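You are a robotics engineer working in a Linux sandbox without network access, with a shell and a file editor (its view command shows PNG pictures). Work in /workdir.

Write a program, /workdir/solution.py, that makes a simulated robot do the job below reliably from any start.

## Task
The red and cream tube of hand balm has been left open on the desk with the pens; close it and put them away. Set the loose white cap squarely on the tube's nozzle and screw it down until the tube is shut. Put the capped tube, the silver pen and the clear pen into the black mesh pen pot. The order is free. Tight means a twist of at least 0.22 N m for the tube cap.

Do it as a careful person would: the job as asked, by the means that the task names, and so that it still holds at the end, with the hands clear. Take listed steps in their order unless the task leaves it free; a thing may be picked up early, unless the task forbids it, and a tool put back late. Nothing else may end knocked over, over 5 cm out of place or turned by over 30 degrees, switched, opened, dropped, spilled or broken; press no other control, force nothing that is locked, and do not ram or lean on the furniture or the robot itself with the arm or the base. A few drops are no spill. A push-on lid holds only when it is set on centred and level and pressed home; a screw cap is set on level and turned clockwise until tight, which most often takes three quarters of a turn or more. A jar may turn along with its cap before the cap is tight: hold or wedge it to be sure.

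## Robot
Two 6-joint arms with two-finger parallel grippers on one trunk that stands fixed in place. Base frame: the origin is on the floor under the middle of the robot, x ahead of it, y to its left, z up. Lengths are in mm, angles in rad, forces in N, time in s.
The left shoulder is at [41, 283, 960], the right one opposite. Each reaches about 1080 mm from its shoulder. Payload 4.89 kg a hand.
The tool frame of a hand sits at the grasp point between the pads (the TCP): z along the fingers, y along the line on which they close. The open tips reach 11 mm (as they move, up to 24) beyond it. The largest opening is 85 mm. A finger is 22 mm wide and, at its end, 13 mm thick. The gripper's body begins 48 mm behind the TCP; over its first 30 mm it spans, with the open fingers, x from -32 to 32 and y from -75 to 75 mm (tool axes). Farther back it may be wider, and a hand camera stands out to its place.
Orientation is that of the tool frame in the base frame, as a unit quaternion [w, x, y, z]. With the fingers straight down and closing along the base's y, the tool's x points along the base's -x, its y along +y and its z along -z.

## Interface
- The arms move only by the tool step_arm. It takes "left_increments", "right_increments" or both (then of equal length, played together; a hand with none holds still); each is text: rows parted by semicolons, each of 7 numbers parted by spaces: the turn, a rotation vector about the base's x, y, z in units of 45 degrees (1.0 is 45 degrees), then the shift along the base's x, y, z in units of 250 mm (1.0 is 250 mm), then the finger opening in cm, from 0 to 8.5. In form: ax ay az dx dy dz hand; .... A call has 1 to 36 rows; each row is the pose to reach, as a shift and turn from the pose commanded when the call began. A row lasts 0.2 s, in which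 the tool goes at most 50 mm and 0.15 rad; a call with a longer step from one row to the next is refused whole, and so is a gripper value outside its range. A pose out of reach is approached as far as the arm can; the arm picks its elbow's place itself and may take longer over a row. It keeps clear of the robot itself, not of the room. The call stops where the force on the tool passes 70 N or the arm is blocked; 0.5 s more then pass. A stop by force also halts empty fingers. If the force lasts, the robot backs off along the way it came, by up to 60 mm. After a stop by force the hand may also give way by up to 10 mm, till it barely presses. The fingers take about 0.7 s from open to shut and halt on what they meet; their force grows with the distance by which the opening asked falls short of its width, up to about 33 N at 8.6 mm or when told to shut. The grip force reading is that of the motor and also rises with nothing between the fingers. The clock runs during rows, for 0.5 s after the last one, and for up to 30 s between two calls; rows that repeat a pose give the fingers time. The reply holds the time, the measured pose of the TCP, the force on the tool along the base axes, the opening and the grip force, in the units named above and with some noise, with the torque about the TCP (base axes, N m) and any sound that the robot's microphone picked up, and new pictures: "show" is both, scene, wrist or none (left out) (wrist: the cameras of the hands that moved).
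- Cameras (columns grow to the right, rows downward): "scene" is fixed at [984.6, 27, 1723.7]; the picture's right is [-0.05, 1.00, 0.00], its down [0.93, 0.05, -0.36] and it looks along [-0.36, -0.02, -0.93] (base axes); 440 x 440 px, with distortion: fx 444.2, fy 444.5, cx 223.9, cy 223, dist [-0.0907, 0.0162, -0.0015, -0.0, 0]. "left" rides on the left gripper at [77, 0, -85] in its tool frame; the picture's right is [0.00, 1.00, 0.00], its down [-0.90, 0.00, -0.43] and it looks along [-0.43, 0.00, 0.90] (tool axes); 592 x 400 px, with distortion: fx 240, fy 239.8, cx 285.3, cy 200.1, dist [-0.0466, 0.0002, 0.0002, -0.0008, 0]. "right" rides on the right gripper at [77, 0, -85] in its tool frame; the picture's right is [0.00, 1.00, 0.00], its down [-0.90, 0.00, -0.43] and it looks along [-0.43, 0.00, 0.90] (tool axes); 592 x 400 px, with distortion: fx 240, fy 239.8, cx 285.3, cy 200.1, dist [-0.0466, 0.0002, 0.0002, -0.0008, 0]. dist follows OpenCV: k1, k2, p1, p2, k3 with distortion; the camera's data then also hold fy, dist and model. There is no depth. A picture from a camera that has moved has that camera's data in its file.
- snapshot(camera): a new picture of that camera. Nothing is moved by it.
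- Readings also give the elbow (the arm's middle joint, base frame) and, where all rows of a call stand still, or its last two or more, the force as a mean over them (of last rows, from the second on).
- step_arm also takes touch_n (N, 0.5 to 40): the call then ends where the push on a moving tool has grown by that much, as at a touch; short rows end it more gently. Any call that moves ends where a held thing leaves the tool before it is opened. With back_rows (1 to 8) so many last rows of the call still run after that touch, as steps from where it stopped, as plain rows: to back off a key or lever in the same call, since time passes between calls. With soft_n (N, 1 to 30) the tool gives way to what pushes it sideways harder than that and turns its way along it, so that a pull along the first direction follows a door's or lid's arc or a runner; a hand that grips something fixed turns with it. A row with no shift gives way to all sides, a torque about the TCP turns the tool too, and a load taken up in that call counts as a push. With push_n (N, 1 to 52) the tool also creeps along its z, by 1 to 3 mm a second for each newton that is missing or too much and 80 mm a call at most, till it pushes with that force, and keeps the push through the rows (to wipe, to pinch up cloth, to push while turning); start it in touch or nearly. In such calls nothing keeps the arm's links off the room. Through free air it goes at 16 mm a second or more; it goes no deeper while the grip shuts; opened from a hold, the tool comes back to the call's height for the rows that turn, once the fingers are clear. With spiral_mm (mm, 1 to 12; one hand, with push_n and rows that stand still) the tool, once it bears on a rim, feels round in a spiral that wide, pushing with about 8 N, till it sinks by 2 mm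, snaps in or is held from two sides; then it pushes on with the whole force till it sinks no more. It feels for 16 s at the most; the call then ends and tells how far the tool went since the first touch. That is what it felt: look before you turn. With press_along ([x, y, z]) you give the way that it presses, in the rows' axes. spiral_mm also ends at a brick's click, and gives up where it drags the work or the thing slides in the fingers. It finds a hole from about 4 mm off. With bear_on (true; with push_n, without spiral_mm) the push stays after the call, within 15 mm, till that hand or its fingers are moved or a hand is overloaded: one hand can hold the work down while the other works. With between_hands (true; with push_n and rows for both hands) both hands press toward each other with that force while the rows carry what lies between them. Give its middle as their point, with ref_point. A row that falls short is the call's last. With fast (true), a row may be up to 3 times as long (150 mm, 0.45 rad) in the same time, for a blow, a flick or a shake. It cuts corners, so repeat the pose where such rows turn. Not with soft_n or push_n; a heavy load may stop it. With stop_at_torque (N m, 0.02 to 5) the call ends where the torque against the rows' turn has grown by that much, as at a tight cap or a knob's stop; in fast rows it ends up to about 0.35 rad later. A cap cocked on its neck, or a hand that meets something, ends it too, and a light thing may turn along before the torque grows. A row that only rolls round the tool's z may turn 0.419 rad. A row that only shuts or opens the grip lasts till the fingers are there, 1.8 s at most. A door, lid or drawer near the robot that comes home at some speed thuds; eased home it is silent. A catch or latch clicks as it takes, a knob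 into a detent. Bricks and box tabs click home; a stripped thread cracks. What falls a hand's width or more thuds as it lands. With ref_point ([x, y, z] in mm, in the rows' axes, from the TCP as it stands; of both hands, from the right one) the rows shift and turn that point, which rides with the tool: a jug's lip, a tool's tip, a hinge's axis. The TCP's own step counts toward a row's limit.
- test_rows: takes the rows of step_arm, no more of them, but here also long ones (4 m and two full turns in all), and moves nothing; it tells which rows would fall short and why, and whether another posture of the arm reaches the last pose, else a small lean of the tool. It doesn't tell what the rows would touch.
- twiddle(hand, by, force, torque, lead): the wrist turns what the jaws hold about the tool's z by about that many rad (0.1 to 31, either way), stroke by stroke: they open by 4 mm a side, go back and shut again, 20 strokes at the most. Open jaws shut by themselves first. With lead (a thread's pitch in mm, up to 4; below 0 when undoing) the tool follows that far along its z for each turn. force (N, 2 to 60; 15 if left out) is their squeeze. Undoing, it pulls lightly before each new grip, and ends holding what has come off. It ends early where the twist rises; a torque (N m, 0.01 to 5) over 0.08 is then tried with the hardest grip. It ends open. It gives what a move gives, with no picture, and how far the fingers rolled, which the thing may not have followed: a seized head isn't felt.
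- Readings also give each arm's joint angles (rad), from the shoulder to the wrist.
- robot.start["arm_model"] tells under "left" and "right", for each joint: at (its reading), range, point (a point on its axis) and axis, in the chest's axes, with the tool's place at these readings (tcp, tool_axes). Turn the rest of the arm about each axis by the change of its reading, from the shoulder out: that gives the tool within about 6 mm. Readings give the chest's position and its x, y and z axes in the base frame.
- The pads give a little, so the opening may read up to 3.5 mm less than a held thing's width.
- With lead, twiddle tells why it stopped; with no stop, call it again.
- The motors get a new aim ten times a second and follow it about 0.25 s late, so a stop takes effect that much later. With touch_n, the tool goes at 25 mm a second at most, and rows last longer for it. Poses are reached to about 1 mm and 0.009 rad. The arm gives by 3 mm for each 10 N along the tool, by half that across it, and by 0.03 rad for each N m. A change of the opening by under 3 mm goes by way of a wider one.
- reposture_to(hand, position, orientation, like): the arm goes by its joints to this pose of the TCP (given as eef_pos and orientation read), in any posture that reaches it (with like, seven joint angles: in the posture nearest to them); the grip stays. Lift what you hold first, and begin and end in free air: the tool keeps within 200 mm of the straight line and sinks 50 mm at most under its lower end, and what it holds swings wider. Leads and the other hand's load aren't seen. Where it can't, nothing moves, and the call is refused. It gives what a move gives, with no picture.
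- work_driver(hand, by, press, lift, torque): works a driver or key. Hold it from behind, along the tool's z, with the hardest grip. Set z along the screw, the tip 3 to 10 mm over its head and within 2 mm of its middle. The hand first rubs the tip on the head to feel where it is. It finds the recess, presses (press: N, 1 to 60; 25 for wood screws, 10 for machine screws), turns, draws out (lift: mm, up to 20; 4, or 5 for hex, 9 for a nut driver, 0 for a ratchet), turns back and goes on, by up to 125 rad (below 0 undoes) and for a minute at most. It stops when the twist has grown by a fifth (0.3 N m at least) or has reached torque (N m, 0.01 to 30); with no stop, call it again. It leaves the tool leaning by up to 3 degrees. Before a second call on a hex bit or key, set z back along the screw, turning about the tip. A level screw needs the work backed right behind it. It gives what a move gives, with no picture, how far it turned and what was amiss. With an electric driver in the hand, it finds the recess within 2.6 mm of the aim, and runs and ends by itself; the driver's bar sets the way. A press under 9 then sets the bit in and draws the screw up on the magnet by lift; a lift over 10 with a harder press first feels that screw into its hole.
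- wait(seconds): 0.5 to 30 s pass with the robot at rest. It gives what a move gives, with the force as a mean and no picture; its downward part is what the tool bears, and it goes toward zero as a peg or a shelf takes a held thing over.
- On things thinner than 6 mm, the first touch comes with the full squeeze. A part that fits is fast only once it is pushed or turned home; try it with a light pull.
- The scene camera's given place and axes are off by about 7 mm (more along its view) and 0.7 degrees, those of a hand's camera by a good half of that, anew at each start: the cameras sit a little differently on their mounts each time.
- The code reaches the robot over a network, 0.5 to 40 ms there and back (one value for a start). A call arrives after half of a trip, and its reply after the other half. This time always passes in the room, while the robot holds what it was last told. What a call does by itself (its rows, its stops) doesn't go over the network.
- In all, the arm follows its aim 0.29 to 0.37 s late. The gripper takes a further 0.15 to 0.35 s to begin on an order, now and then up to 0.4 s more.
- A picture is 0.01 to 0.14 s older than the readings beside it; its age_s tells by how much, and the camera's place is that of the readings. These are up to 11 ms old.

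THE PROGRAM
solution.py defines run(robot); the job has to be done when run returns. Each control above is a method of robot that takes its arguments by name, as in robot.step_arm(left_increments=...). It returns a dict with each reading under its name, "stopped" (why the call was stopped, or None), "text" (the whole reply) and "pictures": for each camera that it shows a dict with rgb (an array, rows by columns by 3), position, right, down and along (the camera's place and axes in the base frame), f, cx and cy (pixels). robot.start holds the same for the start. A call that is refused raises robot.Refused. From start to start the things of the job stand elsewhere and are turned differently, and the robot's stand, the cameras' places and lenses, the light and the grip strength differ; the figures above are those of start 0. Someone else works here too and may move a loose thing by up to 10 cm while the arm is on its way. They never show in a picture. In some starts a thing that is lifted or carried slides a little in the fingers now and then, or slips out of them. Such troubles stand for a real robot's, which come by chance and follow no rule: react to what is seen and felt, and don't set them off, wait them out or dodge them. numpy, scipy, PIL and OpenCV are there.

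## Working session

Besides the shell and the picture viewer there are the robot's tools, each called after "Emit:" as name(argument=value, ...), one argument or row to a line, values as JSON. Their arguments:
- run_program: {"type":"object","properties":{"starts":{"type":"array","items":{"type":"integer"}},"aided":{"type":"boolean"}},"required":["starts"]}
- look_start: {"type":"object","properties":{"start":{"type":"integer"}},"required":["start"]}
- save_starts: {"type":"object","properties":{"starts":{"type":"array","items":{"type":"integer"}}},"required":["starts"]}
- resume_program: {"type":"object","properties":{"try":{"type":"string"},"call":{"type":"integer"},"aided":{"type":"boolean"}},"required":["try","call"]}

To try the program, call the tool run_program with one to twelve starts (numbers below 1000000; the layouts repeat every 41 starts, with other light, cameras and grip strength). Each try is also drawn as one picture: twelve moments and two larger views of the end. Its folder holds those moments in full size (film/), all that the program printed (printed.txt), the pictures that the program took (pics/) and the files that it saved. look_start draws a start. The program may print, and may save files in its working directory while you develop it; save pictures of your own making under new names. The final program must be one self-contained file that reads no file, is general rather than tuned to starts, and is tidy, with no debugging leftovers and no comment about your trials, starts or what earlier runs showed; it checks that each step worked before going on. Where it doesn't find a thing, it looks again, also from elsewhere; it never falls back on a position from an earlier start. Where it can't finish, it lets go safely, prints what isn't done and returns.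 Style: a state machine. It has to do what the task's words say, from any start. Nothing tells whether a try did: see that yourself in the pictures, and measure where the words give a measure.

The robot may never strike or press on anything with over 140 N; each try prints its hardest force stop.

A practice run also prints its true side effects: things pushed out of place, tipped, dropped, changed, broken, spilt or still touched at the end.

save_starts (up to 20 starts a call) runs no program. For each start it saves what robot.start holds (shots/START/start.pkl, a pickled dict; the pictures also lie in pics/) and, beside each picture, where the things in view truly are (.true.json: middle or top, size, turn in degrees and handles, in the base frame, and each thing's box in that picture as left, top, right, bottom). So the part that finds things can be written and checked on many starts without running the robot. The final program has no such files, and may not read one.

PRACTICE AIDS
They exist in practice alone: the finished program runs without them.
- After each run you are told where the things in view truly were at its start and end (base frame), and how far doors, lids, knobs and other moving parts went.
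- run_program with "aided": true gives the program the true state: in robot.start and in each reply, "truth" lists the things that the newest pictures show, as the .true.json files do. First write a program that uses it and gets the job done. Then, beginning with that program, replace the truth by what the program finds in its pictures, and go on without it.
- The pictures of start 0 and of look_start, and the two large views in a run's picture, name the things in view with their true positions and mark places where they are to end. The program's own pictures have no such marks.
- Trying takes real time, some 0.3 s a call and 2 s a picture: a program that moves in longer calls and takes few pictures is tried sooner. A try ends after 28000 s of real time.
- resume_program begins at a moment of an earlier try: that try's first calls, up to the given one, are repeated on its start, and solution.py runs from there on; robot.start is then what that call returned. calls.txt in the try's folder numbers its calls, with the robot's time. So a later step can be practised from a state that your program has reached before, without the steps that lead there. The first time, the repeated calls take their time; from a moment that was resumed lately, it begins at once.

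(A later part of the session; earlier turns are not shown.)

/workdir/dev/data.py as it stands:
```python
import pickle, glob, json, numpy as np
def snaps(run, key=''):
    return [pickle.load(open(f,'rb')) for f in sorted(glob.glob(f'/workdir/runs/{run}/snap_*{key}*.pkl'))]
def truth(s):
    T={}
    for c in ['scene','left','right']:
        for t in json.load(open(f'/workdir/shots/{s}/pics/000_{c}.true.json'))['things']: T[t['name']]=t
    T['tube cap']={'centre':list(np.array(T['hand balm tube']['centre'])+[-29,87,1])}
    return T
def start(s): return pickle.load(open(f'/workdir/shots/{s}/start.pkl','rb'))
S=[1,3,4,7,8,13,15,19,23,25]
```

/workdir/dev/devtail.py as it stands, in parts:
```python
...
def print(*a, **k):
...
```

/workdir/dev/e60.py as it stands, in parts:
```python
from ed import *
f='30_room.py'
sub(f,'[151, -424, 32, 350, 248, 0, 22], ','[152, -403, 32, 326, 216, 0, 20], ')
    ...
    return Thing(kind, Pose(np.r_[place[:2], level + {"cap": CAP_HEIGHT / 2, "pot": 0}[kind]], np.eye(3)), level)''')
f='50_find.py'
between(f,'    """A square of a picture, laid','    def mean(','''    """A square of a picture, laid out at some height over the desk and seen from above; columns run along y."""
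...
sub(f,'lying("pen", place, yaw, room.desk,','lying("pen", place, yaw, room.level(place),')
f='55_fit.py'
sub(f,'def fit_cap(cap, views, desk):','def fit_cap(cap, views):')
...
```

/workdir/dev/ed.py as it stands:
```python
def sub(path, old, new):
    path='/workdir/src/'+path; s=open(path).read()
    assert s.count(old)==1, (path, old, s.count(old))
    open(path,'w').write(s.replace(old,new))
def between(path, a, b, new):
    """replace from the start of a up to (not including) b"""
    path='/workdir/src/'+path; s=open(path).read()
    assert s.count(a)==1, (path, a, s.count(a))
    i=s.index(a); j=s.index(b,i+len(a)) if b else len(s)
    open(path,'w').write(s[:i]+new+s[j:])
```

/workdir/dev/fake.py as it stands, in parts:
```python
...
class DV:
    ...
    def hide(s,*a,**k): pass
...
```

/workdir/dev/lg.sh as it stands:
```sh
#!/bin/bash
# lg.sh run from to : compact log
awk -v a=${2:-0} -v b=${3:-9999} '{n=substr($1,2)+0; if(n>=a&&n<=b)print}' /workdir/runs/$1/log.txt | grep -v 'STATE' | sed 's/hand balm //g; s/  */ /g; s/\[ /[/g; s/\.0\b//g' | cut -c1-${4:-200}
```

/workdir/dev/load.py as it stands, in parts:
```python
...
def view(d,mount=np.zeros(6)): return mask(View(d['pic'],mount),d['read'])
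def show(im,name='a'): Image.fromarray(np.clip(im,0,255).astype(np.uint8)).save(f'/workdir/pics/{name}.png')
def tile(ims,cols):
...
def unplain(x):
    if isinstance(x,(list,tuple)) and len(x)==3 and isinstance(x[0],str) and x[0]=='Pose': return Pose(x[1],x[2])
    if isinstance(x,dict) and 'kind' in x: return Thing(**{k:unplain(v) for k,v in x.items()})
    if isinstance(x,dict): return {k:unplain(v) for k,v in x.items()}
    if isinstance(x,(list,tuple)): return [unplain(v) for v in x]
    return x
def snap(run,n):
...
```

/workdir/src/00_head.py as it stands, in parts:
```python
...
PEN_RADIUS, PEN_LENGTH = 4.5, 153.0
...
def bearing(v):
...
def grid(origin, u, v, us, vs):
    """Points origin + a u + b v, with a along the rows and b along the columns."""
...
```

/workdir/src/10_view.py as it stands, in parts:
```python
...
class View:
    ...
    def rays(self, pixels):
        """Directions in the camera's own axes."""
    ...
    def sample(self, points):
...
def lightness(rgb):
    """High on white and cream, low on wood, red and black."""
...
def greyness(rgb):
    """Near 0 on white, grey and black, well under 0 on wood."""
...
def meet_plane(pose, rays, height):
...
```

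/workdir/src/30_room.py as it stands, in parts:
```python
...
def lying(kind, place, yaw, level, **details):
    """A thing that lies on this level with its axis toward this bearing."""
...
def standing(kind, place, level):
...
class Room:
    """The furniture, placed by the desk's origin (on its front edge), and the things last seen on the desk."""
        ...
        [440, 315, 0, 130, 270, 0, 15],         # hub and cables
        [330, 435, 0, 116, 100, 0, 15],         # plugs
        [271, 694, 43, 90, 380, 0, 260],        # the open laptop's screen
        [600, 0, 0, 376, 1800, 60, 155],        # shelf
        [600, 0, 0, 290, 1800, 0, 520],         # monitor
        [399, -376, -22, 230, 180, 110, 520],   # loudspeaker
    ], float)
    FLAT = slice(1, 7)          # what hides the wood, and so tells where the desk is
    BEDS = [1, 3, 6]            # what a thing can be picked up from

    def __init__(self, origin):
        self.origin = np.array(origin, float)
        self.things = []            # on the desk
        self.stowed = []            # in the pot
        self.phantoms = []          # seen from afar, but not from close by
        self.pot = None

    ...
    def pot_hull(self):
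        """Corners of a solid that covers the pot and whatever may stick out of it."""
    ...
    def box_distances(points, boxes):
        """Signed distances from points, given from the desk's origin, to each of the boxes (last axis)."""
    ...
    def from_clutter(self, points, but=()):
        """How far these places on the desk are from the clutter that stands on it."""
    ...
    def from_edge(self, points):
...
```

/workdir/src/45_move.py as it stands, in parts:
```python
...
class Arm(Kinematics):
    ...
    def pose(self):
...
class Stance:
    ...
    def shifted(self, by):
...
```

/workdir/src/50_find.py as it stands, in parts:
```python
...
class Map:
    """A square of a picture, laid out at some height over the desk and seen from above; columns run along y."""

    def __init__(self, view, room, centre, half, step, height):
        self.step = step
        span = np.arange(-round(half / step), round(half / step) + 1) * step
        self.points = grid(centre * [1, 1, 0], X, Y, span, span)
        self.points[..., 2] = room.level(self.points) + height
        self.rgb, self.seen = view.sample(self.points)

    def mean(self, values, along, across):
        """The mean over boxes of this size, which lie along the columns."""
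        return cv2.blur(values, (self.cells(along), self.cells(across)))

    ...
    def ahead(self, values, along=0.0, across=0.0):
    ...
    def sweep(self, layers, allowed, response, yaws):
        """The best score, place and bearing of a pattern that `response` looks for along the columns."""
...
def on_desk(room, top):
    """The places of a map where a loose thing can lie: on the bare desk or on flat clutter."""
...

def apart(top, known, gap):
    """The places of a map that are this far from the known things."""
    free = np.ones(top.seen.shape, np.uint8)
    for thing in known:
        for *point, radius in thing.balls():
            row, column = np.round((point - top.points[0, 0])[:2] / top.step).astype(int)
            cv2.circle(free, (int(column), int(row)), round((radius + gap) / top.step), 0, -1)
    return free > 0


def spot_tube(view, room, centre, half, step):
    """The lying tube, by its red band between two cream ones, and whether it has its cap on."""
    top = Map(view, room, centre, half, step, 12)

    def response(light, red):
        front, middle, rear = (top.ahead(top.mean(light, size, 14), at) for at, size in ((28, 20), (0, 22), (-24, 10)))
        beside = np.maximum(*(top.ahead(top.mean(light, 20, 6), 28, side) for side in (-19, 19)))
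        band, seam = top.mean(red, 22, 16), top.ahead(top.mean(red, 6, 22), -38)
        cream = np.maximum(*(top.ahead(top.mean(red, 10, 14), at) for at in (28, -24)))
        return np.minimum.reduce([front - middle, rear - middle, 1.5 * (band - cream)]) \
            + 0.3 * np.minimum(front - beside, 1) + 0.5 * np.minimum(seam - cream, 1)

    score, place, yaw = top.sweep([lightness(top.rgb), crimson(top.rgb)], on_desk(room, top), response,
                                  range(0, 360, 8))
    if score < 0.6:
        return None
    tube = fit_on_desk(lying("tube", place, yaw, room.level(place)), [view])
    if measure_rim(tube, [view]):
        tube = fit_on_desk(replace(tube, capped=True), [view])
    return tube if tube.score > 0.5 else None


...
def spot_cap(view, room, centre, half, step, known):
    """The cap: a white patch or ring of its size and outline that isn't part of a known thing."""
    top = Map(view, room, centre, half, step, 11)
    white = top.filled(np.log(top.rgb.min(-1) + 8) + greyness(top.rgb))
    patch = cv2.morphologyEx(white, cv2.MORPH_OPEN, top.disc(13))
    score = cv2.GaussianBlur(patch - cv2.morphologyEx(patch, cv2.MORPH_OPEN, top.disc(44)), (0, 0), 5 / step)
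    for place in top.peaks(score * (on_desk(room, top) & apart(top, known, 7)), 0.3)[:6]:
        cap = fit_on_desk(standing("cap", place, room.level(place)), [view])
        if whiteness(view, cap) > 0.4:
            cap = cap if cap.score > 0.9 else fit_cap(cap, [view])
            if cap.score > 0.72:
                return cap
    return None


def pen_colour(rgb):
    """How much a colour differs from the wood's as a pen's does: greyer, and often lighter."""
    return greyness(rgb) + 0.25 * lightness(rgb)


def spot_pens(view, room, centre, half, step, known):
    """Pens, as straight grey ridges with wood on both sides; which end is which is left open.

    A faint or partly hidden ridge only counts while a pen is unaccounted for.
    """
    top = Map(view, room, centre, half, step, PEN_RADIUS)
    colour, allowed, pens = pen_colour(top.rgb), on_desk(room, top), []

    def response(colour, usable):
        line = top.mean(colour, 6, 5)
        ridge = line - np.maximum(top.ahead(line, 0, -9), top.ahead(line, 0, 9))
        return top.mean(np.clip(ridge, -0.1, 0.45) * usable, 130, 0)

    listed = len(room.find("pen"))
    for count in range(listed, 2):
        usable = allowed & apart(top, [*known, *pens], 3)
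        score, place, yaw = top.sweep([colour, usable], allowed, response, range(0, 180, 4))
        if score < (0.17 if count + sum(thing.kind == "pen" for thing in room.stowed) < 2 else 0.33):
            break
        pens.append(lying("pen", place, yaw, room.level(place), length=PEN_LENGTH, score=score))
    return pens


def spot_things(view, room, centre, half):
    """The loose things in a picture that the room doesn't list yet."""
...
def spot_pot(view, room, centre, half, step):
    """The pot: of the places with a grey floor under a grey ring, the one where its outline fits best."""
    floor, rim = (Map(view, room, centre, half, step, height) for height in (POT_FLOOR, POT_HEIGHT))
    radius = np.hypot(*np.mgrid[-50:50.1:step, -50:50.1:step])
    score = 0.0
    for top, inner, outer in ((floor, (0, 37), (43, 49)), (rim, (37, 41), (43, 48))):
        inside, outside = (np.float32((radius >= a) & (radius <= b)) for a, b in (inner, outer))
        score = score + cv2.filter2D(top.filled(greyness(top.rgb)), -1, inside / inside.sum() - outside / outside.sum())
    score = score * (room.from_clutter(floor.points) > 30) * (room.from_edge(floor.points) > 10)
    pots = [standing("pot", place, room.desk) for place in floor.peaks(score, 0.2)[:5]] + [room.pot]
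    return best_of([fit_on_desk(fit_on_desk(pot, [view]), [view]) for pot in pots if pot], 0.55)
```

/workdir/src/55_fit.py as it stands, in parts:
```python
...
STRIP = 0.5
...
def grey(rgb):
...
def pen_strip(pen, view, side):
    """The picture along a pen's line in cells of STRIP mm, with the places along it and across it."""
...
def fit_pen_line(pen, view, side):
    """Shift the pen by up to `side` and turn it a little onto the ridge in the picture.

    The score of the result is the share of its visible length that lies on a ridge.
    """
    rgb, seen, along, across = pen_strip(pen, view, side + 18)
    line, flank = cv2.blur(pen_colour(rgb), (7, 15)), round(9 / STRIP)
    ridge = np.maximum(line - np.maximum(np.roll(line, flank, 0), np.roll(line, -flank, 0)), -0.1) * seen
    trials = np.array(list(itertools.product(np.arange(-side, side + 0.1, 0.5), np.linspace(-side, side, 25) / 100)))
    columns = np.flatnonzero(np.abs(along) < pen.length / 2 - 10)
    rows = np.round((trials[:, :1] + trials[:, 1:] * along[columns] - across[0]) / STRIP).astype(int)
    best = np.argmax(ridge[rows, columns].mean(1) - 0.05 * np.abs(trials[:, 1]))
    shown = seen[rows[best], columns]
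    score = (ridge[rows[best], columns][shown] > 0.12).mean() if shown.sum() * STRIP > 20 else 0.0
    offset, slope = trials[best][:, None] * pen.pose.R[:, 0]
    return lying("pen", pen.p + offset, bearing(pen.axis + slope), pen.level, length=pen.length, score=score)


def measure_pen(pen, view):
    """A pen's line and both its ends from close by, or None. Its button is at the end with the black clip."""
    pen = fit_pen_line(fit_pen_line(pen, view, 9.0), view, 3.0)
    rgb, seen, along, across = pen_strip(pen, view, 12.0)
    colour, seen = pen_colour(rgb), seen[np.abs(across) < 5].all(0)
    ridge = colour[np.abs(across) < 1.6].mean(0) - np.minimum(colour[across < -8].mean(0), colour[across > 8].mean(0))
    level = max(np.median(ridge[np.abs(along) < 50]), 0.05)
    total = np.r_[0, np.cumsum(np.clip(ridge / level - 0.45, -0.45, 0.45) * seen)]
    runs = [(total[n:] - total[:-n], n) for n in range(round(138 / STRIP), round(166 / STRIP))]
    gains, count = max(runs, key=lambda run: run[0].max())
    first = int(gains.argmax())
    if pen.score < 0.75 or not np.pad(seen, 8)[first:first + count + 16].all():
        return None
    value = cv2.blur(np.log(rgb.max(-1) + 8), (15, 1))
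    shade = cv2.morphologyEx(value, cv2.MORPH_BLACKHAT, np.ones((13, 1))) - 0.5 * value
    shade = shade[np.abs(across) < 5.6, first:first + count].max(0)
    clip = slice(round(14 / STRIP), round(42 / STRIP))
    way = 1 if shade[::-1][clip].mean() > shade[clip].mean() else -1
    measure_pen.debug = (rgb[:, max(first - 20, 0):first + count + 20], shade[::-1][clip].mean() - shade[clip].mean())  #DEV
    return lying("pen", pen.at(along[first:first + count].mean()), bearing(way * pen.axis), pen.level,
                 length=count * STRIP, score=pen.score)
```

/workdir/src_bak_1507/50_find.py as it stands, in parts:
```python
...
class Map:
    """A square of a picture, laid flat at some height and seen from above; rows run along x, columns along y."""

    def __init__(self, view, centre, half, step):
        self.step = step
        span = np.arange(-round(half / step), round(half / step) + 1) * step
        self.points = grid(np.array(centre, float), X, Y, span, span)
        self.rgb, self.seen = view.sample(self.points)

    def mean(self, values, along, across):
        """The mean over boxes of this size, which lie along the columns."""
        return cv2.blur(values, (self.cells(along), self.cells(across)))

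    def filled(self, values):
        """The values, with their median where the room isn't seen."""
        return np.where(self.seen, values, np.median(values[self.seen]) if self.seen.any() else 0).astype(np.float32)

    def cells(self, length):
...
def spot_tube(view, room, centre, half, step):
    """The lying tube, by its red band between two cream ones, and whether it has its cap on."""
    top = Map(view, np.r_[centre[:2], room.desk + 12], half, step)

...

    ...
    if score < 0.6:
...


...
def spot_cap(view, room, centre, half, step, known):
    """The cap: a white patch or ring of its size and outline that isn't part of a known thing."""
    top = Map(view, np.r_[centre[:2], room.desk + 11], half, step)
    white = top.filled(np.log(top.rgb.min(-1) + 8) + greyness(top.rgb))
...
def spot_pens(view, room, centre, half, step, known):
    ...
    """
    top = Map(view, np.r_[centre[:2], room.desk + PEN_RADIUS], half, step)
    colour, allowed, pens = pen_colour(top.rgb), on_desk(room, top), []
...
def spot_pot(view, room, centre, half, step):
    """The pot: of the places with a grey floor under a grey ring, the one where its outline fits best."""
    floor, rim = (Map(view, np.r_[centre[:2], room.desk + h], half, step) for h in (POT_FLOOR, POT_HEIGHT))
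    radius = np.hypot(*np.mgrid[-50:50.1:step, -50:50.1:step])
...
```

Emit:
run_program(
  starts=[41,42,57],
  aided=true,
)

```text
start 41: the program ran to its end; ended at 159 s after 51 calls; force stops 0; side effects: none; picture: runs/023_start41/film.png
truly, at the start (base frame, mm): hand balm tube middle [799.0, 143.0, 759.0], turned -1.0 degrees; pen pot middle [724.0, -132.0, 802.0], turned 34.0 degrees; silver pen middle [827.0, 35.0, 758.0], turned -35.0 degrees; clear pen middle [932.0, 59.0, 758.0], turned 109.0 degrees; tube cap middle [770.0, 230.0, 760.0], turned -90.0 degrees
truly, at the end (base frame, mm): hand balm tube middle [799.0, 143.0, 759.0], turned -1.0 degrees; pen pot middle [724.0, -132.0, 802.0], turned 34.0 degrees; silver pen middle [827.0, 35.0, 758.0], turned -35.0 degrees; clear pen middle [932.0, 59.0, 758.0], turned 109.0 degrees; laptop second ctrl key middle [878.0, 469.0, 766.0], slid to -0.0 (shut 0.0, open 1.0); laptop fn key middle [856.0, 494.0, 766.0], slid to -0.0 (shut 0.0, open 1.0); laptop second shift key middle [887.0, 487.0, 766.0], slid to -0.0 (shut 0.0, open 1.0); red video plug middle [946.0, 422.0, 760.0], turned 42.0 degrees; laptop enter key middle [904.0, 496.0, 766.0], slid to -0.0 (shut 0.0, open 1.0); laptop second alt key middle [837.0, 515.0, 766.0], slid to -0.0 (shut 0.0, open 1.0); laptop slash key middle [864.0, 513.0, 766.0], slid to -0.0 (shut 0.0, open 1.0); laptop quote key middle [884.0, 519.0, 766.0], slid to -0.0 (shut 0.0, open 1.0); laptop full stop key middle [851.0, 527.0, 766.0], slid to -0.0 (shut 0.0, open 1.0); laptop backslash key middle [923.0, 503.0, 766.0], slid to -0.0 (shut 0.0, open 1.0); laptop semicolon key middle [871.0, 533.0, 766.0], slid to -0.0 (shut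 0.0, open 1.0); laptop close bracket key middle [907.0, 521.0, 766.0], slid to -0.0 (shut 0.0, open 1.0)
truly, parts that move: volume knob turns from 0 (shut) to 270 (open) degrees: 0 at the start, 0 to 0 on the way, 0 at the end; mic gain knob turns from 0 (shut) to 270 (open) degrees: 0 at the start, 0 to 0 on the way, 0 at the end; line gain knob turns from 0 (shut) to 270 (open) degrees: 0 at the start, 0 to 0 on the way, 0 at the end; monitor screen turns from 0 (shut) to 16 (open) degrees: -0 at the start, -0 to -0 on the way, -0 at the end; bench side speaker power button slides from 0 (shut) to 2 (open) mm: -0 at the start, -0 to -0 on the way, -0 at the end; mouse click button slides from 0 (shut) to 1 (open) mm: -0 at the start, -0 to -0 on the way, -0 at the end; earbud case lid turns from 0 (shut) to 100 (open) degrees: -0 at the start, -0 to -0 on the way, -0 at the end; monitor dimmer button slides from 0 (shut) to 2 (open) mm: -0 at the start, -0 to -0 on the way, -0 at the end

start 42: the program crashed; ended at 171 s after 75 calls; force stops 0; side effects: none; picture: runs/023_start42/film.png
truly, at the start (base frame, mm): hand balm tube middle [799.0, 93.0, 759.0], turned -1.0 degrees; pen pot middle [793.0, -30.0, 802.0], turned -168.0 degrees; silver pen middle [882.0, -87.0, 758.0], turned 109.0 degrees; clear pen middle [917.0, 131.0, 758.0], turned 89.0 degrees; tube cap middle [770.0, 180.0, 760.0], turned -90.0 degrees; laptop space key middle [790.0, 517.0, 766.0], slid to -0.0 (shut 0.0, open 1.0); laptop alt key middle [745.0, 568.0, 766.0], slid to -0.0 (shut 0.0, open 1.0); laptop second alt key middle [837.0, 465.0, 766.0], slid to -0.0 (shut 0.0, open 1.0); laptop sys key middle [729.0, 586.0, 766.0], slid to -0.0 (shut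 0.0, open 1.0); black laptop middle [802.0, 515.0, 759.0], turned -48.0 degrees; laptop fn key middle [856.0, 444.0, 766.0], slid to -0.0 (shut 0.0, open 1.0); laptop letter b key middle [801.0, 533.0, 766.0], slid to -0.0 (shut 0.0, open 1.0); laptop letter n key middle [814.0, 519.0, 766.0], slid to -0.0 (shut 0.0, open 1.0); laptop letter v key middle [789.0, 548.0, 766.0], slid to -0.0 (shut 0.0, open 1.0); laptop ctrl key middle [712.0, 605.0, 766.0], slid to -0.0 (shut 0.0, open 1.0); laptop letter m key middle [826.0, 505.0, 766.0], slid to -0.0 (shut 0.0, open 1.0)
truly, at the end (base frame, mm): hand balm tube middle [799.0, 93.0, 759.0], turned -1.0 degrees; pen pot middle [793.0, -30.0, 802.0], turned -168.0 degrees; silver pen middle [728.0, -431.0, 777.0], turned -122.0 degrees; clear pen middle [917.0, 131.0, 758.0], turned 89.0 degrees; mouse middle [1028.0, -203.0, 774.0], turned -66.0 degrees; mouse click button middle [1048.0, -180.0, 780.0], slid to -0.0 (shut 0.0, open 1.0); mouse wheel middle [1052.0, -193.0, 779.0], turned to 0.0 degrees (shut 0.0, open 360.0); mouse pad middle [1036.0, -227.0, 754.0], turned -100.0 degrees; mouse menu button middle [1058.0, -204.0, 780.0], slid to -0.0 (shut 0.0, open 1.0); earbud case lid middle [1102.0, -205.0, 924.0], turned to -0.0 degrees (shut 0.0, open 100.0); line gain knob middle [1044.0, -88.0, 780.0], turned to 0.0 degrees (shut 0.0, open 270.0); mic gain knob middle [1045.0, -43.0, 780.0], turned to 0.0 degrees (shut 0.0, open 270.0); grey laptop charging plug middle [993.0, -415.0, 760.0], turned 123.0 degrees; grey laptop lid middle [807.0, -450.0, 770.0], turned to -0.0 degrees (shut 0.0, open 105.0); grey laptop middle [808.0, -451.0, 759.0], turned -147.0 degrees; isolation pad middle [1066.0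, -443.0, 925.0], turned -112.0 degrees
truly, parts that move: laptop space key slides from 0 (shut) to 1 (open) mm: -0 at the start, -0 to -0 on the way, -0 at the end; laptop alt key slides from 0 (shut) to 1 (open) mm: -0 at the start, -0 to -0 on the way, -0 at the end; laptop second alt key slides from 0 (shut) to 1 (open) mm: -0 at the start, -0 to -0 on the way, -0 at the end; laptop sys key slides from 0 (shut) to 1 (open) mm: -0 at the start, -0 to -0 on the way, -0 at the end; laptop fn key slides from 0 (shut) to 1 (open) mm: -0 at the start, -0 to -0 on the way, -0 at the end; laptop letter b key slides from 0 (shut) to 1 (open) mm: -0 at the start, -0 to -0 on the way, -0 at the end; laptop letter n key slides from 0 (shut) to 1 (open) mm: -0 at the start, -0 to -0 on the way, -0 at the end; laptop letter v key slides from 0 (shut) to 1 (open) mm: -0 at the start, -0 to -0 on the way, -0 at the end
Traceback (most recent call last):
  File "solution.py", line 2191, in run
    try: _run(robot)
         ~~~~^^^^^^^
  File "solution.py", line 2143, in run
    Job(robot).run()
    ~~~~~~~~~~~~~~^^
  File "solution.py", line 1616, in run
    state = state()
  File "solution.py", line 2204, in _choose2
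    for g in itertools.islice((g for g in pl.loose_grasps(pen) if g.arm is self.right and pl.has_way(g)), 3):
             ~~~~~~~~~~~~~~~~^^^^^^^^^^^^^^^^^^^^^^^^^^^^^^^^^^^^^^^^^^^^^^^^^^^^^^^^^^^^^^^^^^^^^^^^^^^^^^^
  File "solution.py", line 2204, in <genexpr>
    for g in itertools.islice((g for g in pl.loose_grasps(pen) if g.arm is self.right and pl.has_way(g)), 3):
                                          ~~~~~~~~~~~~~~~^^^^^
  File "solution.py", line 1450, in loose_grasps
    if thing.kind == "pen":
       ^^^^^^^^^^
AttributeError: 'NoneType' object has no attribute 'kind'

start 57: the program ran to its end; ended at 340 s after 141 calls; force stops 0; side effects: none; picture: runs/023_start57/film.png
truly, at the start (base frame, mm): hand balm tube middle [899.0, 43.0, 759.0], turned -1.0 degrees; pen pot middle [896.0, -104.0, 802.0], turned 136.0 degrees; silver pen middle [1006.0, -140.0, 758.0], turned 90.0 degrees; clear pen middle [1022.0, 38.0, 758.0], turned -175.0 degrees; laptop alt key middle [845.0, 518.0, 766.0], slid to -0.0 (shut 0.0, open 1.0); laptop sys key middle [829.0, 536.0, 766.0], slid to -0.0 (shut 0.0, open 1.0); laptop space key middle [890.0, 467.0, 766.0], slid to -0.0 (shut 0.0, open 1.0); laptop ctrl key middle [812.0, 555.0, 766.0], slid to -0.0 (shut 0.0, open 1.0); laptop letter x key middle [864.0, 526.0, 766.0], slid to -0.0 (shut 0.0, open 1.0); laptop letter c key middle [876.0, 512.0, 766.0], slid to -0.0 (shut 0.0, open 1.0); laptop letter z key middle [851.0, 540.0, 766.0], slid to -0.0 (shut 0.0, open 1.0); laptop letter v key middle [889.0, 497.0, 766.0], slid to -0.0 (shut 0.0, open 1.0); laptop letter b key middle [901.0, 483.0, 766.0], slid to -0.0 (shut 0.0, open 1.0); black laptop middle [902.0, 465.0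, 759.0], turned -48.0 degrees; laptop shift key middle [831.0, 563.0, 766.0], slid to -0.0 (shut 0.0, open 1.0); laptop letter n key middle [914.0, 469.0, 766.0], slid to -0.0 (shut 0.0, open 1.0)
truly, at the end (base frame, mm): hand balm tube middle [899.0, 43.0, 759.0], turned -1.0 degrees; pen pot middle [896.0, -104.0, 802.0], turned 136.0 degrees; silver pen middle [857.0, -483.0, 777.0], turned 114.0 degrees; clear pen middle [966.0, -397.0, 777.0], turned 111.0 degrees; laptop second ctrl key middle [978.0, 369.0, 766.0], slid to -0.0 (shut 0.0, open 1.0); laptop fn key middle [956.0, 394.0, 766.0], slid to -0.0 (shut 0.0, open 1.0); laptop second shift key middle [987.0, 387.0, 766.0], slid to -0.0 (shut 0.0, open 1.0); laptop second alt key middle [937.0, 415.0, 766.0], slid to -0.0 (shut 0.0, open 1.0); laptop slash key middle [964.0, 413.0, 766.0], slid to -0.0 (shut 0.0, open 1.0); laptop enter key middle [1004.0, 396.0, 766.0], slid to -0.0 (shut 0.0, open 1.0); laptop full stop key middle [951.0, 427.0, 766.0], slid to -0.0 (shut 0.0, open 1.0); laptop quote key middle [984.0, 419.0, 766.0], slid to -0.0 (shut 0.0, open 1.0); red video plug middle [1046.0, 321.0, 760.0], turned 42.0 degrees; laptop semicolon key middle [971.0, 433.0, 766.0], slid to -0.0 (shut 0.0, open 1.0); laptop comma key middle [939.0, 441.0, 766.0], slid to -0.0 (shut 0.0, open 1.0); laptop backslash key middle [1023.0, 403.0, 766.0], slid to -0.0 (shut 0.0, open 1.0)
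truly, parts that move: laptop alt key slides from 0 (shut) to 1 (open) mm: -0 at the start, -0 to -0 on the way, -0 at the end; laptop sys key slides from 0 (shut) to 1 (open) mm: -0 at the start, -0 to -0 on the way, -0 at the end; laptop space key slides from 0 (shut) to 1 (open) mm: -0 at the start, -0 to -0 on the way, -0 at the end; laptop ctrl key slides from 0 (shut) to 1 (open) mm: -0 at the start, -0 to -0 on the way, -0 at the end; laptop letter x key slides from 0 (shut) to 1 (open) mm: -0 at the start, -0 to -0 on the way, -0 at the end; laptop letter c key slides from 0 (shut) to 1 (open) mm: -0 at the start, -0 to -0 on the way, -0 at the end; laptop letter z key slides from 0 (shut) to 1 (open) mm: -0 at the start, -0 to -0 on the way, -0 at the end; laptop letter v key slides from 0 (shut) to 1 (open) mm: -0 at the start, -0 to -0 on the way, -0 at the end
```

```bash
cd /workdir/dev; ./lg.sh 023_start42 30 99 260 | grep "seen\|LAID\|CLOSE"; ./lg.sh 023_start57 30 199 260 | grep "seen\|LAID\|CLOSE"; ./lg.sh 023_start41 30 199 260 | grep "seen\|LAID\|CLOSE"; ls ../runs/023_start57/snap* | sed 's/.*snap_//' | tr '\n' ' '; ls ../runs/023_start42/snap* | sed 's/.*snap_//' | tr '\n' ' '
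```

```text
[31 75s] seen <pot [792.8 -31. 752.6] ax 0/0 s 0.81> <tube [798.3 89.9 758.9] ax -91/82 s 0.85> <cap [768.6 178.3 760.1] ax 0/0 s 1.00> <pen [915. 127.9 757.1] ax 88/90 s 0.45 L153> <pen [879.2 -88. 757.1] ax 108/90 s 0.45 L153> []
[54 123s] LAID <pen [726.9 -431.1 777.1] ax -122/90 s 1.00 L148>
[58 130s] CLOSE
[60 132s] CLOSE
[63 139s] CLOSE
[72 162s] seen <pot [792.7 -31. 752.6] ax 0/0 s 0.87> <tube [798.3 89.9 758.9] ax -91/82 s 0.85> <cap [768.6 178.3 760.1] ax 0/0 s 1.00> <pen [915. 127.9 757.1] ax 88/90 s 0.45 L153> <pen [954.2 -205.7 760.1] ax 76/90 s 0.39 L153> []
[50 122s] LAID <pen [854.5 -482.2 777.2] ax 111/90 s 1.00 L150>
[53 126s] CLOSE
[55 129s] CLOSE
[58 135s] CLOSE
[67 159s] seen <pot [895.8 -104.3 752.7] ax 0/0 s 0.61> <tube [898. 40.9 759. ] ax -92/82 s 0.88> <cap [868.5 129.8 760.2] ax 0/0 s 0.89> <pen [1009.4 36.1 757.2] ax 4/90 s 0.45 L153> <pen [1063.4 123.1 765.2] ax 96/90 s 0.27 L153> []
[89 199s] LAID <pen [964.5 -392.5 777.2] ax 111/90 s 1.00 L157>
[94 211s] CLOSE
[98 223s] CLOSE
[100 226s] CLOSE
[120 282s] seen <pot [895.7 -104.3 752.7] ax 0/0 s 0.69> <tube [897.9 40.9 759. ] ax -92/82 s 0.88> <cap [869.1 129.7 764.7] ax 154/90 s 0.92> <pen [1063.4 123.1 765.2] ax 96/90 s 0.26 L153> ['pen']
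[141 340s] seen <pot [895.6 -104.4 752.7] ax 0/0 s 0.67> <tube [897.9 40.9 759. ] ax -92/82 s 0.88> <cap [868.5 129.8 760.2] ax 0/0 s 0.89> <pen [1063.4 123.1 765.2] ax 96/90 s 0.27 L153> ['pen']
[51 160s] seen <pot [723.9 -131.3 753. ] ax 0/0 s 0.70> <tube [798.5 141.7 759.3] ax -92/82 s 0.88> <cap [769.7 230.4 760.5] ax 0/0 s 1.00> <pen [930.6 54.3 757.5] ax 108/90 s 0.45 L153> <pen [833.8 29.9 757.5] ax 148/90 s 0.44 L153> []
001_scene.pkl 005_left.pkl 007_left.pkl 010_left.pkl 012_left.pkl 014_left.pkl 017_right.pkl 019_right.pkl 022_right.pkl 024_right.pkl 026_right.pkl 028_scene.pkl 029_scene.pkl 032_right.pkl 035_right.pkl 051_right.pkl 053_right.pkl 055_right.pkl 058_right.pkl 060_scene.pkl 062_right.pkl 065_right.pkl 067_right.pkl 069_right.pkl 071_right.pkl 090_right.pkl 094_right.pkl 098_right.pkl 100_right.pkl 102_scene.pkl 104_right.pkl 107_right.pkl 109_right.pkl 112_right.pkl 116_right.pkl 120_left.pkl 123_scene.pkl 125_right.pkl 128_right.pkl 130_right.pkl 133_right.pkl 137_right.pkl 141_left.pkl 001_scene.pkl 005_left.pkl 007_left.pkl 010_left.pkl 012_left.pkl 014_left.pkl 017_right.pkl 019_right.pkl 022_right.pkl 024_right.pkl 026_right.pkl 028_scene.pkl 031_scene.pkl 034_right.pkl 036_right.pkl 055_right.pkl 058_right.pkl 060_right.pkl 063_right.pkl 065_scene.pkl 067_right.pkl 070_right.pkl 072_right.pkl 075_right.pkl 
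```

```bash
cd /workdir/dev; cat > t52.py <<'E'
from load import *
ims=[]
for run,ns in (('023_start42',(58,60,65,67)),('023_start57',(94,98,102,104))):
  for n in ns:
    d=snap(run,n); v=d['view']; room=Room(d['state']['room'][0])
    top=Map(v,room,room.origin+[170,-330,0],165,1.0,4.5); ims.append(top.rgb*1.2*(0.7+0.3*top.seen[...,None]))
show(tile(ims,4))
E
python3 t52.py
```

```text
(no output)
```

View /workdir/pics/a.png

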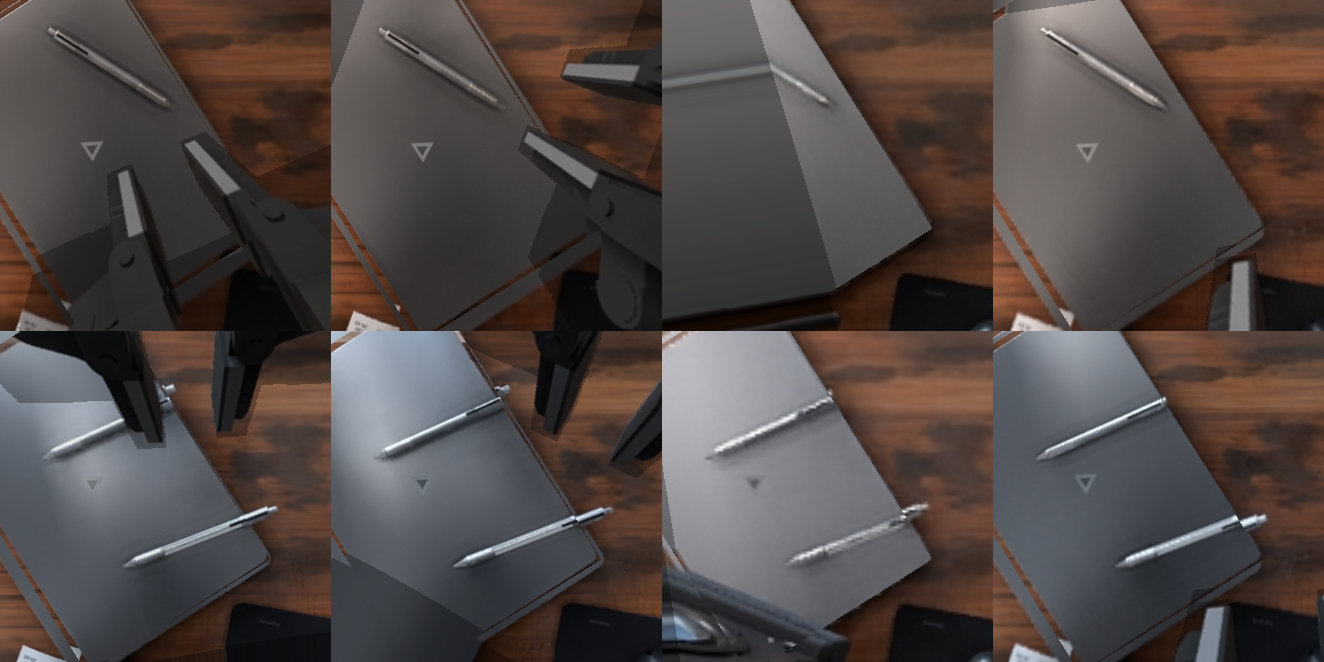

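```bash
cd /workdir/dev; cat > e61.py <<'E'
from ed import *
f='30_room.py'
sub(f,'BEDS = [1, 3, 6] ','BEDS = [1, 3]    ')
f='50_find.py'
between(f,'    """A square of a picture, laid','    def mean(','''    """A square of a picture, laid flat at some height and seen from above; rows run along x, columns along y."""

    def __init__(self, view, centre, half, step):
        self.step = step
        span = np.arange(-round(half / step), round(half / step) + 1) * step
        self.points = grid(np.array(centre, float), X, Y, span, span)
        self.rgb, self.seen = view.sample(self.points)

''')
sub(f,'Map(view, room, centre, half, step, 12)','Map(view, np.r_[centre[:2], room.desk + 12], half, step)')
sub(f,'Map(view, room, centre, half, step, 11)','Map(view, np.r_[centre[:2], room.desk + 11], half, step)')
sub(f,'Map(view, room, centre, half, step, PEN_RADIUS)','Map(view, np.r_[centre[:2], room.desk + PEN_RADIUS], half, step)')
sub(f,'Map(view, room, centre, half, step, height) for height in','Map(view, np.r_[centre[:2], room.desk + h], half, step) for h in')
sub(f,'''def apart(top''','''def bedded(thing, view, room):
    """A thing that seemed to lie on the desk, raised along the line of sight onto any flat clutter under it."""
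    level, sight = room.level(thing.p), view.pose.p - thing.p
    return replace(thing, pose=thing.pose.shifted(sight * (level - thing.level) / sight[2]), level=level)


def apart(top''')
sub(f,'lying("tube", place, yaw, room.level(place))','bedded(lying("tube", place, yaw, room.desk), view, room)')
sub(f,'standing("cap", place, room.level(place))','bedded(standing("cap", place, room.desk), view, room)')
sub(f,'lying("pen", place, yaw, room.level(place), length=PEN_LENGTH, score=score)','bedded(lying("pen", place, yaw, room.desk, length=PEN_LENGTH, score=score), view, room)')
between(f,'def pen_colour(','def spot_pens','''def tones(rgb):
    return np.stack([greyness(rgb), lightness(rgb)], -1)


def contrasts(line, *flanks):
    """By how much the tones of a line differ from each flank's as a pen's do: greyer than wood, lighter than grey."""
    weight = np.where(np.minimum(*flanks)[..., 0] > -0.2, 1.0, 0.25)
    return [(line - flank)[..., 0] + weight * (line - flank)[..., 1] for flank in flanks]


''')
sub(f,'as straight grey ridges with wood on both sides;','as straight ridges that stand out from both their flanks;')
sub(f,'colour, allowed, pens = pen_colour(top.rgb), on_desk(room, top), []','allowed, pens = on_desk(room, top), []')
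sub(f,'''    def response(colour, usable):
        line = top.mean(colour, 6, 5)
        ridge = line - np.maximum(top.ahead(line, 0, -9), top.ahead(line, 0, 9))
''','''    def response(grey, light, usable):
        line = top.mean(np.dstack([grey, light]), 6, 5)
        ridge = np.minimum(*contrasts(line, top.ahead(line, 0, -9), top.ahead(line, 0, 9)))
''')
sub(f,'top.sweep([colour, usable],','top.sweep([tones(top.rgb), usable],')
f='55_fit.py'
sub(f,'''cv2.blur(pen_colour(rgb), (7, 15)), round(9 / STRIP)
    ridge = np.maximum(line - np.maximum(np.roll(line, flank, 0), np.roll(line, -flank, 0)), -0.1) * seen''','''cv2.blur(tones(rgb), (7, 15)), round(9 / STRIP)
    ridge = np.maximum(np.minimum(*contrasts(line, np.roll(line, flank, 0), np.roll(line, -flank, 0))), -0.1) * seen''')
sub(f,'''    colour, seen = pen_colour(rgb), seen[np.abs(across) < 5].all(0)
    ridge = colour[np.abs(across) < 1.6].mean(0) - np.minimum(colour[across < -8].mean(0), colour[across > 8].mean(0))
''','''    ridge = np.maximum(*contrasts(*(tones(rgb)[rows].mean(0) for rows in (abs(across) < 1.6, across < -8, across > 8))))
    seen = seen[np.abs(across) < 5].all(0)
''')
E
python3 e61.py; sed -i "s/if isinstance(x,dict) and 'kind' in x: return Thing(\*\*{k:unplain(v) for k,v in x.items()})/if isinstance(x,dict) and 'kind' in x: return Thing(**{'level':752.6,**{k:unplain(v) for k,v in x.items()}})/" load.py
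cat > t53.py <<'E'
# pens on the laptop: spotting and measuring
from load import *
def log(*a): pass
def tr(d): return [(t['name'][:3],t['centre'],t['yaw']) for t in d['truth'] if t['name'] in ('silver pen','clear pen')]
def f(p): return p and f"{p.p.round()} {bearing(p.axis):.0f} s{p.score:.2f} L{p.length:.0f}"
for run,ns in (('023_start42',(65,67,70,72)),('023_start57',(60,62,65,102,104,107,109,112,123,125)),('021_start0',(330,549,552))):
  for n in ns:
    d=snap(run,n); v=d['view']; room=Room(d['state']['room'][0]); room.pot=d['state']['room'][1]; v.hide([room.pot_hull()])
    c,h=(room.origin+[200,80,0],460) if d['cam']=='scene' else (meet_plane(v.pose,v.rays([[v.K[0,2],v.K[1,2]+15]]),room.desk)[0],220)
    print(run,n,d['cam'],[t.kind+f(t) for t in spot_things(v,room,c,h)])
  print(tr(d))
for run,ns in (('023_start42',(58,60,63)),('023_start57',(53,55,58,94,98,100))):
  for n in ns:
    d=snap(run,n); room=Room(d['state']['room'][0]); t=[t for t in d['truth'] if t['name']==('clear pen' if n>90 else 'silver pen')][0]
    p=measure_pen(lying('pen',np.array(t['centre'])+[4,5,0],t['yaw']+2,room.level(t['centre']),length=153),d['view'])
    print(run,n,f(p),t['centre'],t['yaw'],p and measure_pen.debug[1])
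E
python3 t53.py
```

```text
023_start42 65 scene ['tube[798.  90. 759.] -91 s0.85 L0', 'cap[769. 178. 760.] 0 s1.00 L0', 'pen[915. 128. 757.] 88 s0.45 L153']
023_start42 67 right ['pen[ 750. -398.  777.] 64 s0.26 L153']
023_start42 70 right ['pen[919. 131. 757.] 84 s0.45 L153']
023_start42 72 right ['tube[799.  91. 759.] -91 s0.89 L0', 'pen[917. 140. 757.] 88 s0.40 L153']
[('sil', [728.0, -431.0, 777.0], -122.0), ('cle', [917.0, 131.0, 758.0], 89.0)]
023_start57 60 scene ['tube[898.  41. 759.] -92 s0.88 L0', 'cap[868. 130. 760.] 0 s0.89 L0', 'pen[1009.   36.  757.] 4 s0.45 L153']
023_start57 62 right ['pen[ 855. -485.  777.] 120 s0.29 L153', 'pen[1140. -514.  757.] 96 s0.22 L153']
023_start57 65 right ['cap[898.  16. 765.] 86 s0.86 L0', 'pen[1007.   38.  757.] 4 s0.45 L153']
023_start57 102 scene ['tube[898.  41. 759.] -92 s0.88 L0', 'cap[869. 130. 765.] 154 s0.92 L0', 'pen[ 958. -384.  777.] 112 s0.23 L153']
023_start57 104 right ['pen[ 965. -405.  777.] 112 s0.45 L153', 'pen[ 958. -380.  777.] 112 s0.44 L153']
023_start57 107 right ['cap[898.  15. 765.] 87 s0.87 L0']
023_start57 109 right ['tube[899.  42. 759.] -92 s0.90 L0']
023_start57 112 right ['tube[898.  41. 759.] -91 s0.89 L0', 'cap[869. 129. 760.] 0 s0.87 L0']
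023_start57 123 scene ['tube[898.  41. 759.] -92 s0.88 L0', 'cap[868. 130. 760.] 0 s0.89 L0', 'pen[ 958. -384.  777.] 112 s0.24 L153']
023_start57 125 right ['pen[ 966. -406.  777.] 112 s0.45 L153', 'pen[ 959. -381.  777.] 112 s0.44 L153']
[('sil', [857.0, -483.0, 777.0], 114.0), ('cle', [966.0, -397.0, 777.0], 111.0)]
021_start0 330 scene ['tube[ 833. -302.  779.] 115 s0.93 L0', 'pen[933.  52. 757.] 108 s0.45 L153', 'pen[834.  31. 757.] 144 s0.43 L153']
021_start0 549 right ['tube[ 834. -302.  779.] 116 s0.90 L0', 'pen[780. -28. 757.] 64 s0.21 L153', 'pen[1035. -402.  757.] 92 s0.19 L153']
021_start0 552 right ['pen[1030.  180.  757.] 4 s0.26 L153']
[('sil', [723.0, -135.0, 816.0], -55.0), ('cle', [745.0, -118.0, 830.0], 20.0)]
023_start42 58 None [728.0, -431.0, 777.0] -122.0 None
023_start42 60 None [728.0, -431.0, 777.0] -122.0 None
023_start42 63 None [728.0, -431.0, 777.0] -122.0 None
023_start57 53 [ 852. -479.  777.] 115 s1.00 L139 [857.0, -483.0, 777.0] 114.0 0.8778393
023_start57 55 [ 853. -481.  777.] 115 s1.00 L141 [857.0, -483.0, 777.0] 114.0 1.1669247
023_start57 58 [ 852. -478.  777.] 115 s1.00 L138 [857.0, -483.0, 777.0] 114.0 0.56454027
023_start57 94 [ 963. -394.  777.] 111 s1.00 L158 [966.0, -397.0, 777.0] 111.0 1.157959
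023_start57 98 [ 963. -394.  777.] 110 s1.00 L160 [966.0, -397.0, 777.0] 111.0 1.1255456
023_start57 100 [ 962. -393.  777.] 110 s1.00 L157 [966.0, -397.0, 777.0] 111.0 1.1796181
```

```bash
cd /workdir/dev; cat > t54.py <<'E'
from load import *
for run in sorted(glob.glob('/workdir/runs/0[12][0-9]_*'))[14::2]:
    run=run.split('/')[-1]; fs=sorted(glob.glob(f'/workdir/runs/{run}/snap_*'))
    if len(fs)<13: continue
    o=snap(run,int(fs[12].split('snap_')[1][:3]))['state']['room'][0]; room=Room(o); out=[]
    for f in (fs[0],fs[6],fs[1]):
        d=snap(run,int(f.split('snap_')[1][:3])); v=d['view']
        top=Map(v,o+[150,-100,0],300,3); g=cv2.blur(greyness(top.rgb),(3,3))
        lap=top.seen&(room.box_distances((top.points-o)*[1,1,0]+Z,room.FURNITURE[1:2])[...,0]<0)&(room.from_clutter(top.points,[1])>0)
        lap=ndimage.binary_erosion(lap,iterations=7)
        wood=top.seen&(room.from_clutter(top.points)>20)&(room.from_edge(top.points)>10)&(top.points[...,0]<o[0]+300)
        out.append(f"{d['cam'][0]} lap {np.percentile(g[lap],[10,50]).round(2) if lap.any() else ''} wood {np.percentile(g[wood],[10,50,85]).round(2)}")
    print(run,*out)
E
python3 t54.py
```

```text
014_start16 s lap [0.02 0.02] wood [-0.63 -0.52 -0.35] r lap [0.04 0.04] wood [-0.81 -0.66 -0.4 ] l lap [0.   0.03] wood [-0.79 -0.66 -0.37]
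014_start4 s lap [-0.05 -0.04] wood [-0.74 -0.64 -0.45] r lap [-0.05 -0.03] wood [-0.88 -0.77 -0.47] l lap [-0.07 -0.04] wood [-0.94 -0.79 -0.49]
016_start2 s lap [0.01 0.02] wood [-0.61 -0.48 -0.33] r lap [0.05 0.06] wood [-0.83 -0.69 -0.46] l lap [-0.08 -0.02] wood [-0.9  -0.75 -0.47]
016_start66 s lap [0.01 0.03] wood [-0.75 -0.66 -0.48] r lap [0.   0.02] wood [-0.8  -0.68 -0.41] l lap [-0.    0.01] wood [-0.79 -0.68 -0.4 ]
016_start8 s lap [-0.05 -0.04] wood [-0.75 -0.63 -0.44] r lap [-0.07 -0.05] wood [-0.89 -0.76 -0.43] l lap [-0.08 -0.07] wood [-0.9  -0.75 -0.45]
017_start0 s lap [0.03 0.04] wood [-0.53 -0.41 -0.25] r lap [0.05 0.07] wood [-0.79 -0.65 -0.35] l lap [0.02 0.03] wood [-0.85 -0.71 -0.4 ]
017_start16 s lap [0.02 0.02] wood [-0.63 -0.52 -0.35] r lap [0.04 0.04] wood [-0.83 -0.67 -0.41] l lap [0.   0.04] wood [-0.79 -0.66 -0.37]
018_start0 s lap [0.03 0.04] wood [-0.53 -0.41 -0.25] r lap [0.04 0.07] wood [-0.78 -0.65 -0.34] l lap [0.02 0.03] wood [-0.85 -0.71 -0.4 ]
018_start27 s lap [0.1  0.11] wood [-0.52 -0.42 -0.26] r lap [0.08 0.09] wood [-0.75 -0.6  -0.34] l lap [0.08 0.08] wood [-0.75 -0.61 -0.33]
019_start2 s lap [0.01 0.02] wood [-0.61 -0.48 -0.33] r lap [0.05 0.06] wood [-0.83 -0.7  -0.46] l lap [-0.09 -0.02] wood [-0.9  -0.75 -0.48]
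019_start66 s lap [0.01 0.03] wood [-0.75 -0.66 -0.48] r lap [0.   0.02] wood [-0.8  -0.68 -0.41] l lap [-0.    0.01] wood [-0.79 -0.68 -0.41]
020_start2 s lap [0.01 0.02] wood [-0.61 -0.48 -0.33] r lap [0.05 0.06] wood [-0.81 -0.68 -0.45] l lap [-0.08 -0.02] wood [-0.9  -0.75 -0.47]
020_start22 s lap [-0.12 -0.11] wood [-0.76 -0.64 -0.47] r lap [-0.08 -0.07] wood [-0.91 -0.78 -0.51] l lap [-0.1  -0.08] wood [-0.95 -0.81 -0.49]
021_start0 s lap [0.03 0.04] wood [-0.53 -0.41 -0.25] r lap [0.05 0.07] wood [-0.79 -0.65 -0.35] l lap [0.02 0.03] wood [-0.85 -0.71 -0.4 ]
021_start16 s lap [0.02 0.02] wood [-0.63 -0.52 -0.35] r lap [0.04 0.04] wood [-0.81 -0.66 -0.39] l lap [0.   0.03] wood [-0.79 -0.66 -0.37]
023_start42 s lap [-0.04 -0.02] wood [-0.68 -0.56 -0.4 ] r lap [-0.07 -0.06] wood [-0.9  -0.78 -0.5 ] l lap [-0.07 -0.03] wood [-0.9  -0.75 -0.43]
```

```bash
cd /workdir/dev; cat > t55.py <<'E'
from load import *
def log(*a): pass
ims=[]
for run,ns in (('023_start42',(58,60,63)),('023_start57',(53,55,58,94))):
  for n in ns:
    d=snap(run,n); room=Room(d['state']['room'][0]); t=[t for t in d['truth'] if t['name']==('clear pen' if n>90 else 'silver pen')][0]
    p=lying('pen',np.array(t['centre'])+[4,5,0],t['yaw']+2,room.level(t['centre']),length=153); v=d['view']
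    p=fit_pen_line(fit_pen_line(p,v,9.),v,3.); rgb,seen,along,across=pen_strip(p,v,12.)
    r=np.maximum(*contrasts(*(tones(rgb)[rows].mean(0) for rows in (abs(across)<1.6,across<-8,across>8))))
    print(n,round(p.score,2),r[70:440:16].round(2)); ims.append(cv2.resize(rgb*1.3,None,fx=2,fy=2))
show(tile(ims,1))
E
python3 t55.py
```

```text
58 0.71 [ 0.82  0.29  0.04  0.01  0.17  0.51  0.52  0.58  0.54  0.58  0.63  0.6   0.58  0.59  0.61  0.59 -0.25 -0.36 -0.37 -0.36 -0.45  0.33 -0.06  0.01]
60 0.74 [ 0.8   0.35  0.07  0.06  0.05  0.39  0.42  0.55  0.5   0.55  0.49  0.54  0.57  0.59  0.61  0.53 -0.36 -0.37 -0.29 -0.37 -0.45  0.32 -0.04  0.  ]
63 0.69 [ 0.49  0.06  0.06 -0.02  0.05  0.29  0.47  0.53  0.58  0.58  0.61  0.56  0.56  0.54  0.55  0.49  0.26 -0.21 -0.17 -0.2  -0.17  0.12 -0.03  0.01]
53 1.0 [ 0.01 -0.    0.26  0.56  0.95  1.02  1.08  1.1   1.18  1.17  1.17  1.19  1.15  1.25  1.24  1.16  1.22  1.17  1.1   0.94  0.68 -0.05  0.02  0.01]
55 1.0 [-0.01 -0.01  0.27  0.7   0.93  1.01  1.05  1.08  1.14  1.16  1.21  1.21  1.2   1.28  1.23  1.26  1.24  1.2   1.17  1.01  0.63 -0.07 -0.02 -0.03]
58 1.0 [ 0.    0.02  0.18  0.38  0.79  0.9   0.94  0.94  0.97  1.02  1.1   1.16  1.15  1.17  1.1   0.95  0.9   0.94  0.97  0.59  0.58 -0.01 -0.02  0.02]
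94 1.0 [0.04 0.04 0.46 1.01 1.06 1.07 1.05 0.85 0.79 0.73 0.71 0.72 0.73 0.7  0.7  0.71 0.19 0.42 0.97 0.9  0.86 0.81 0.01 0.09]
```

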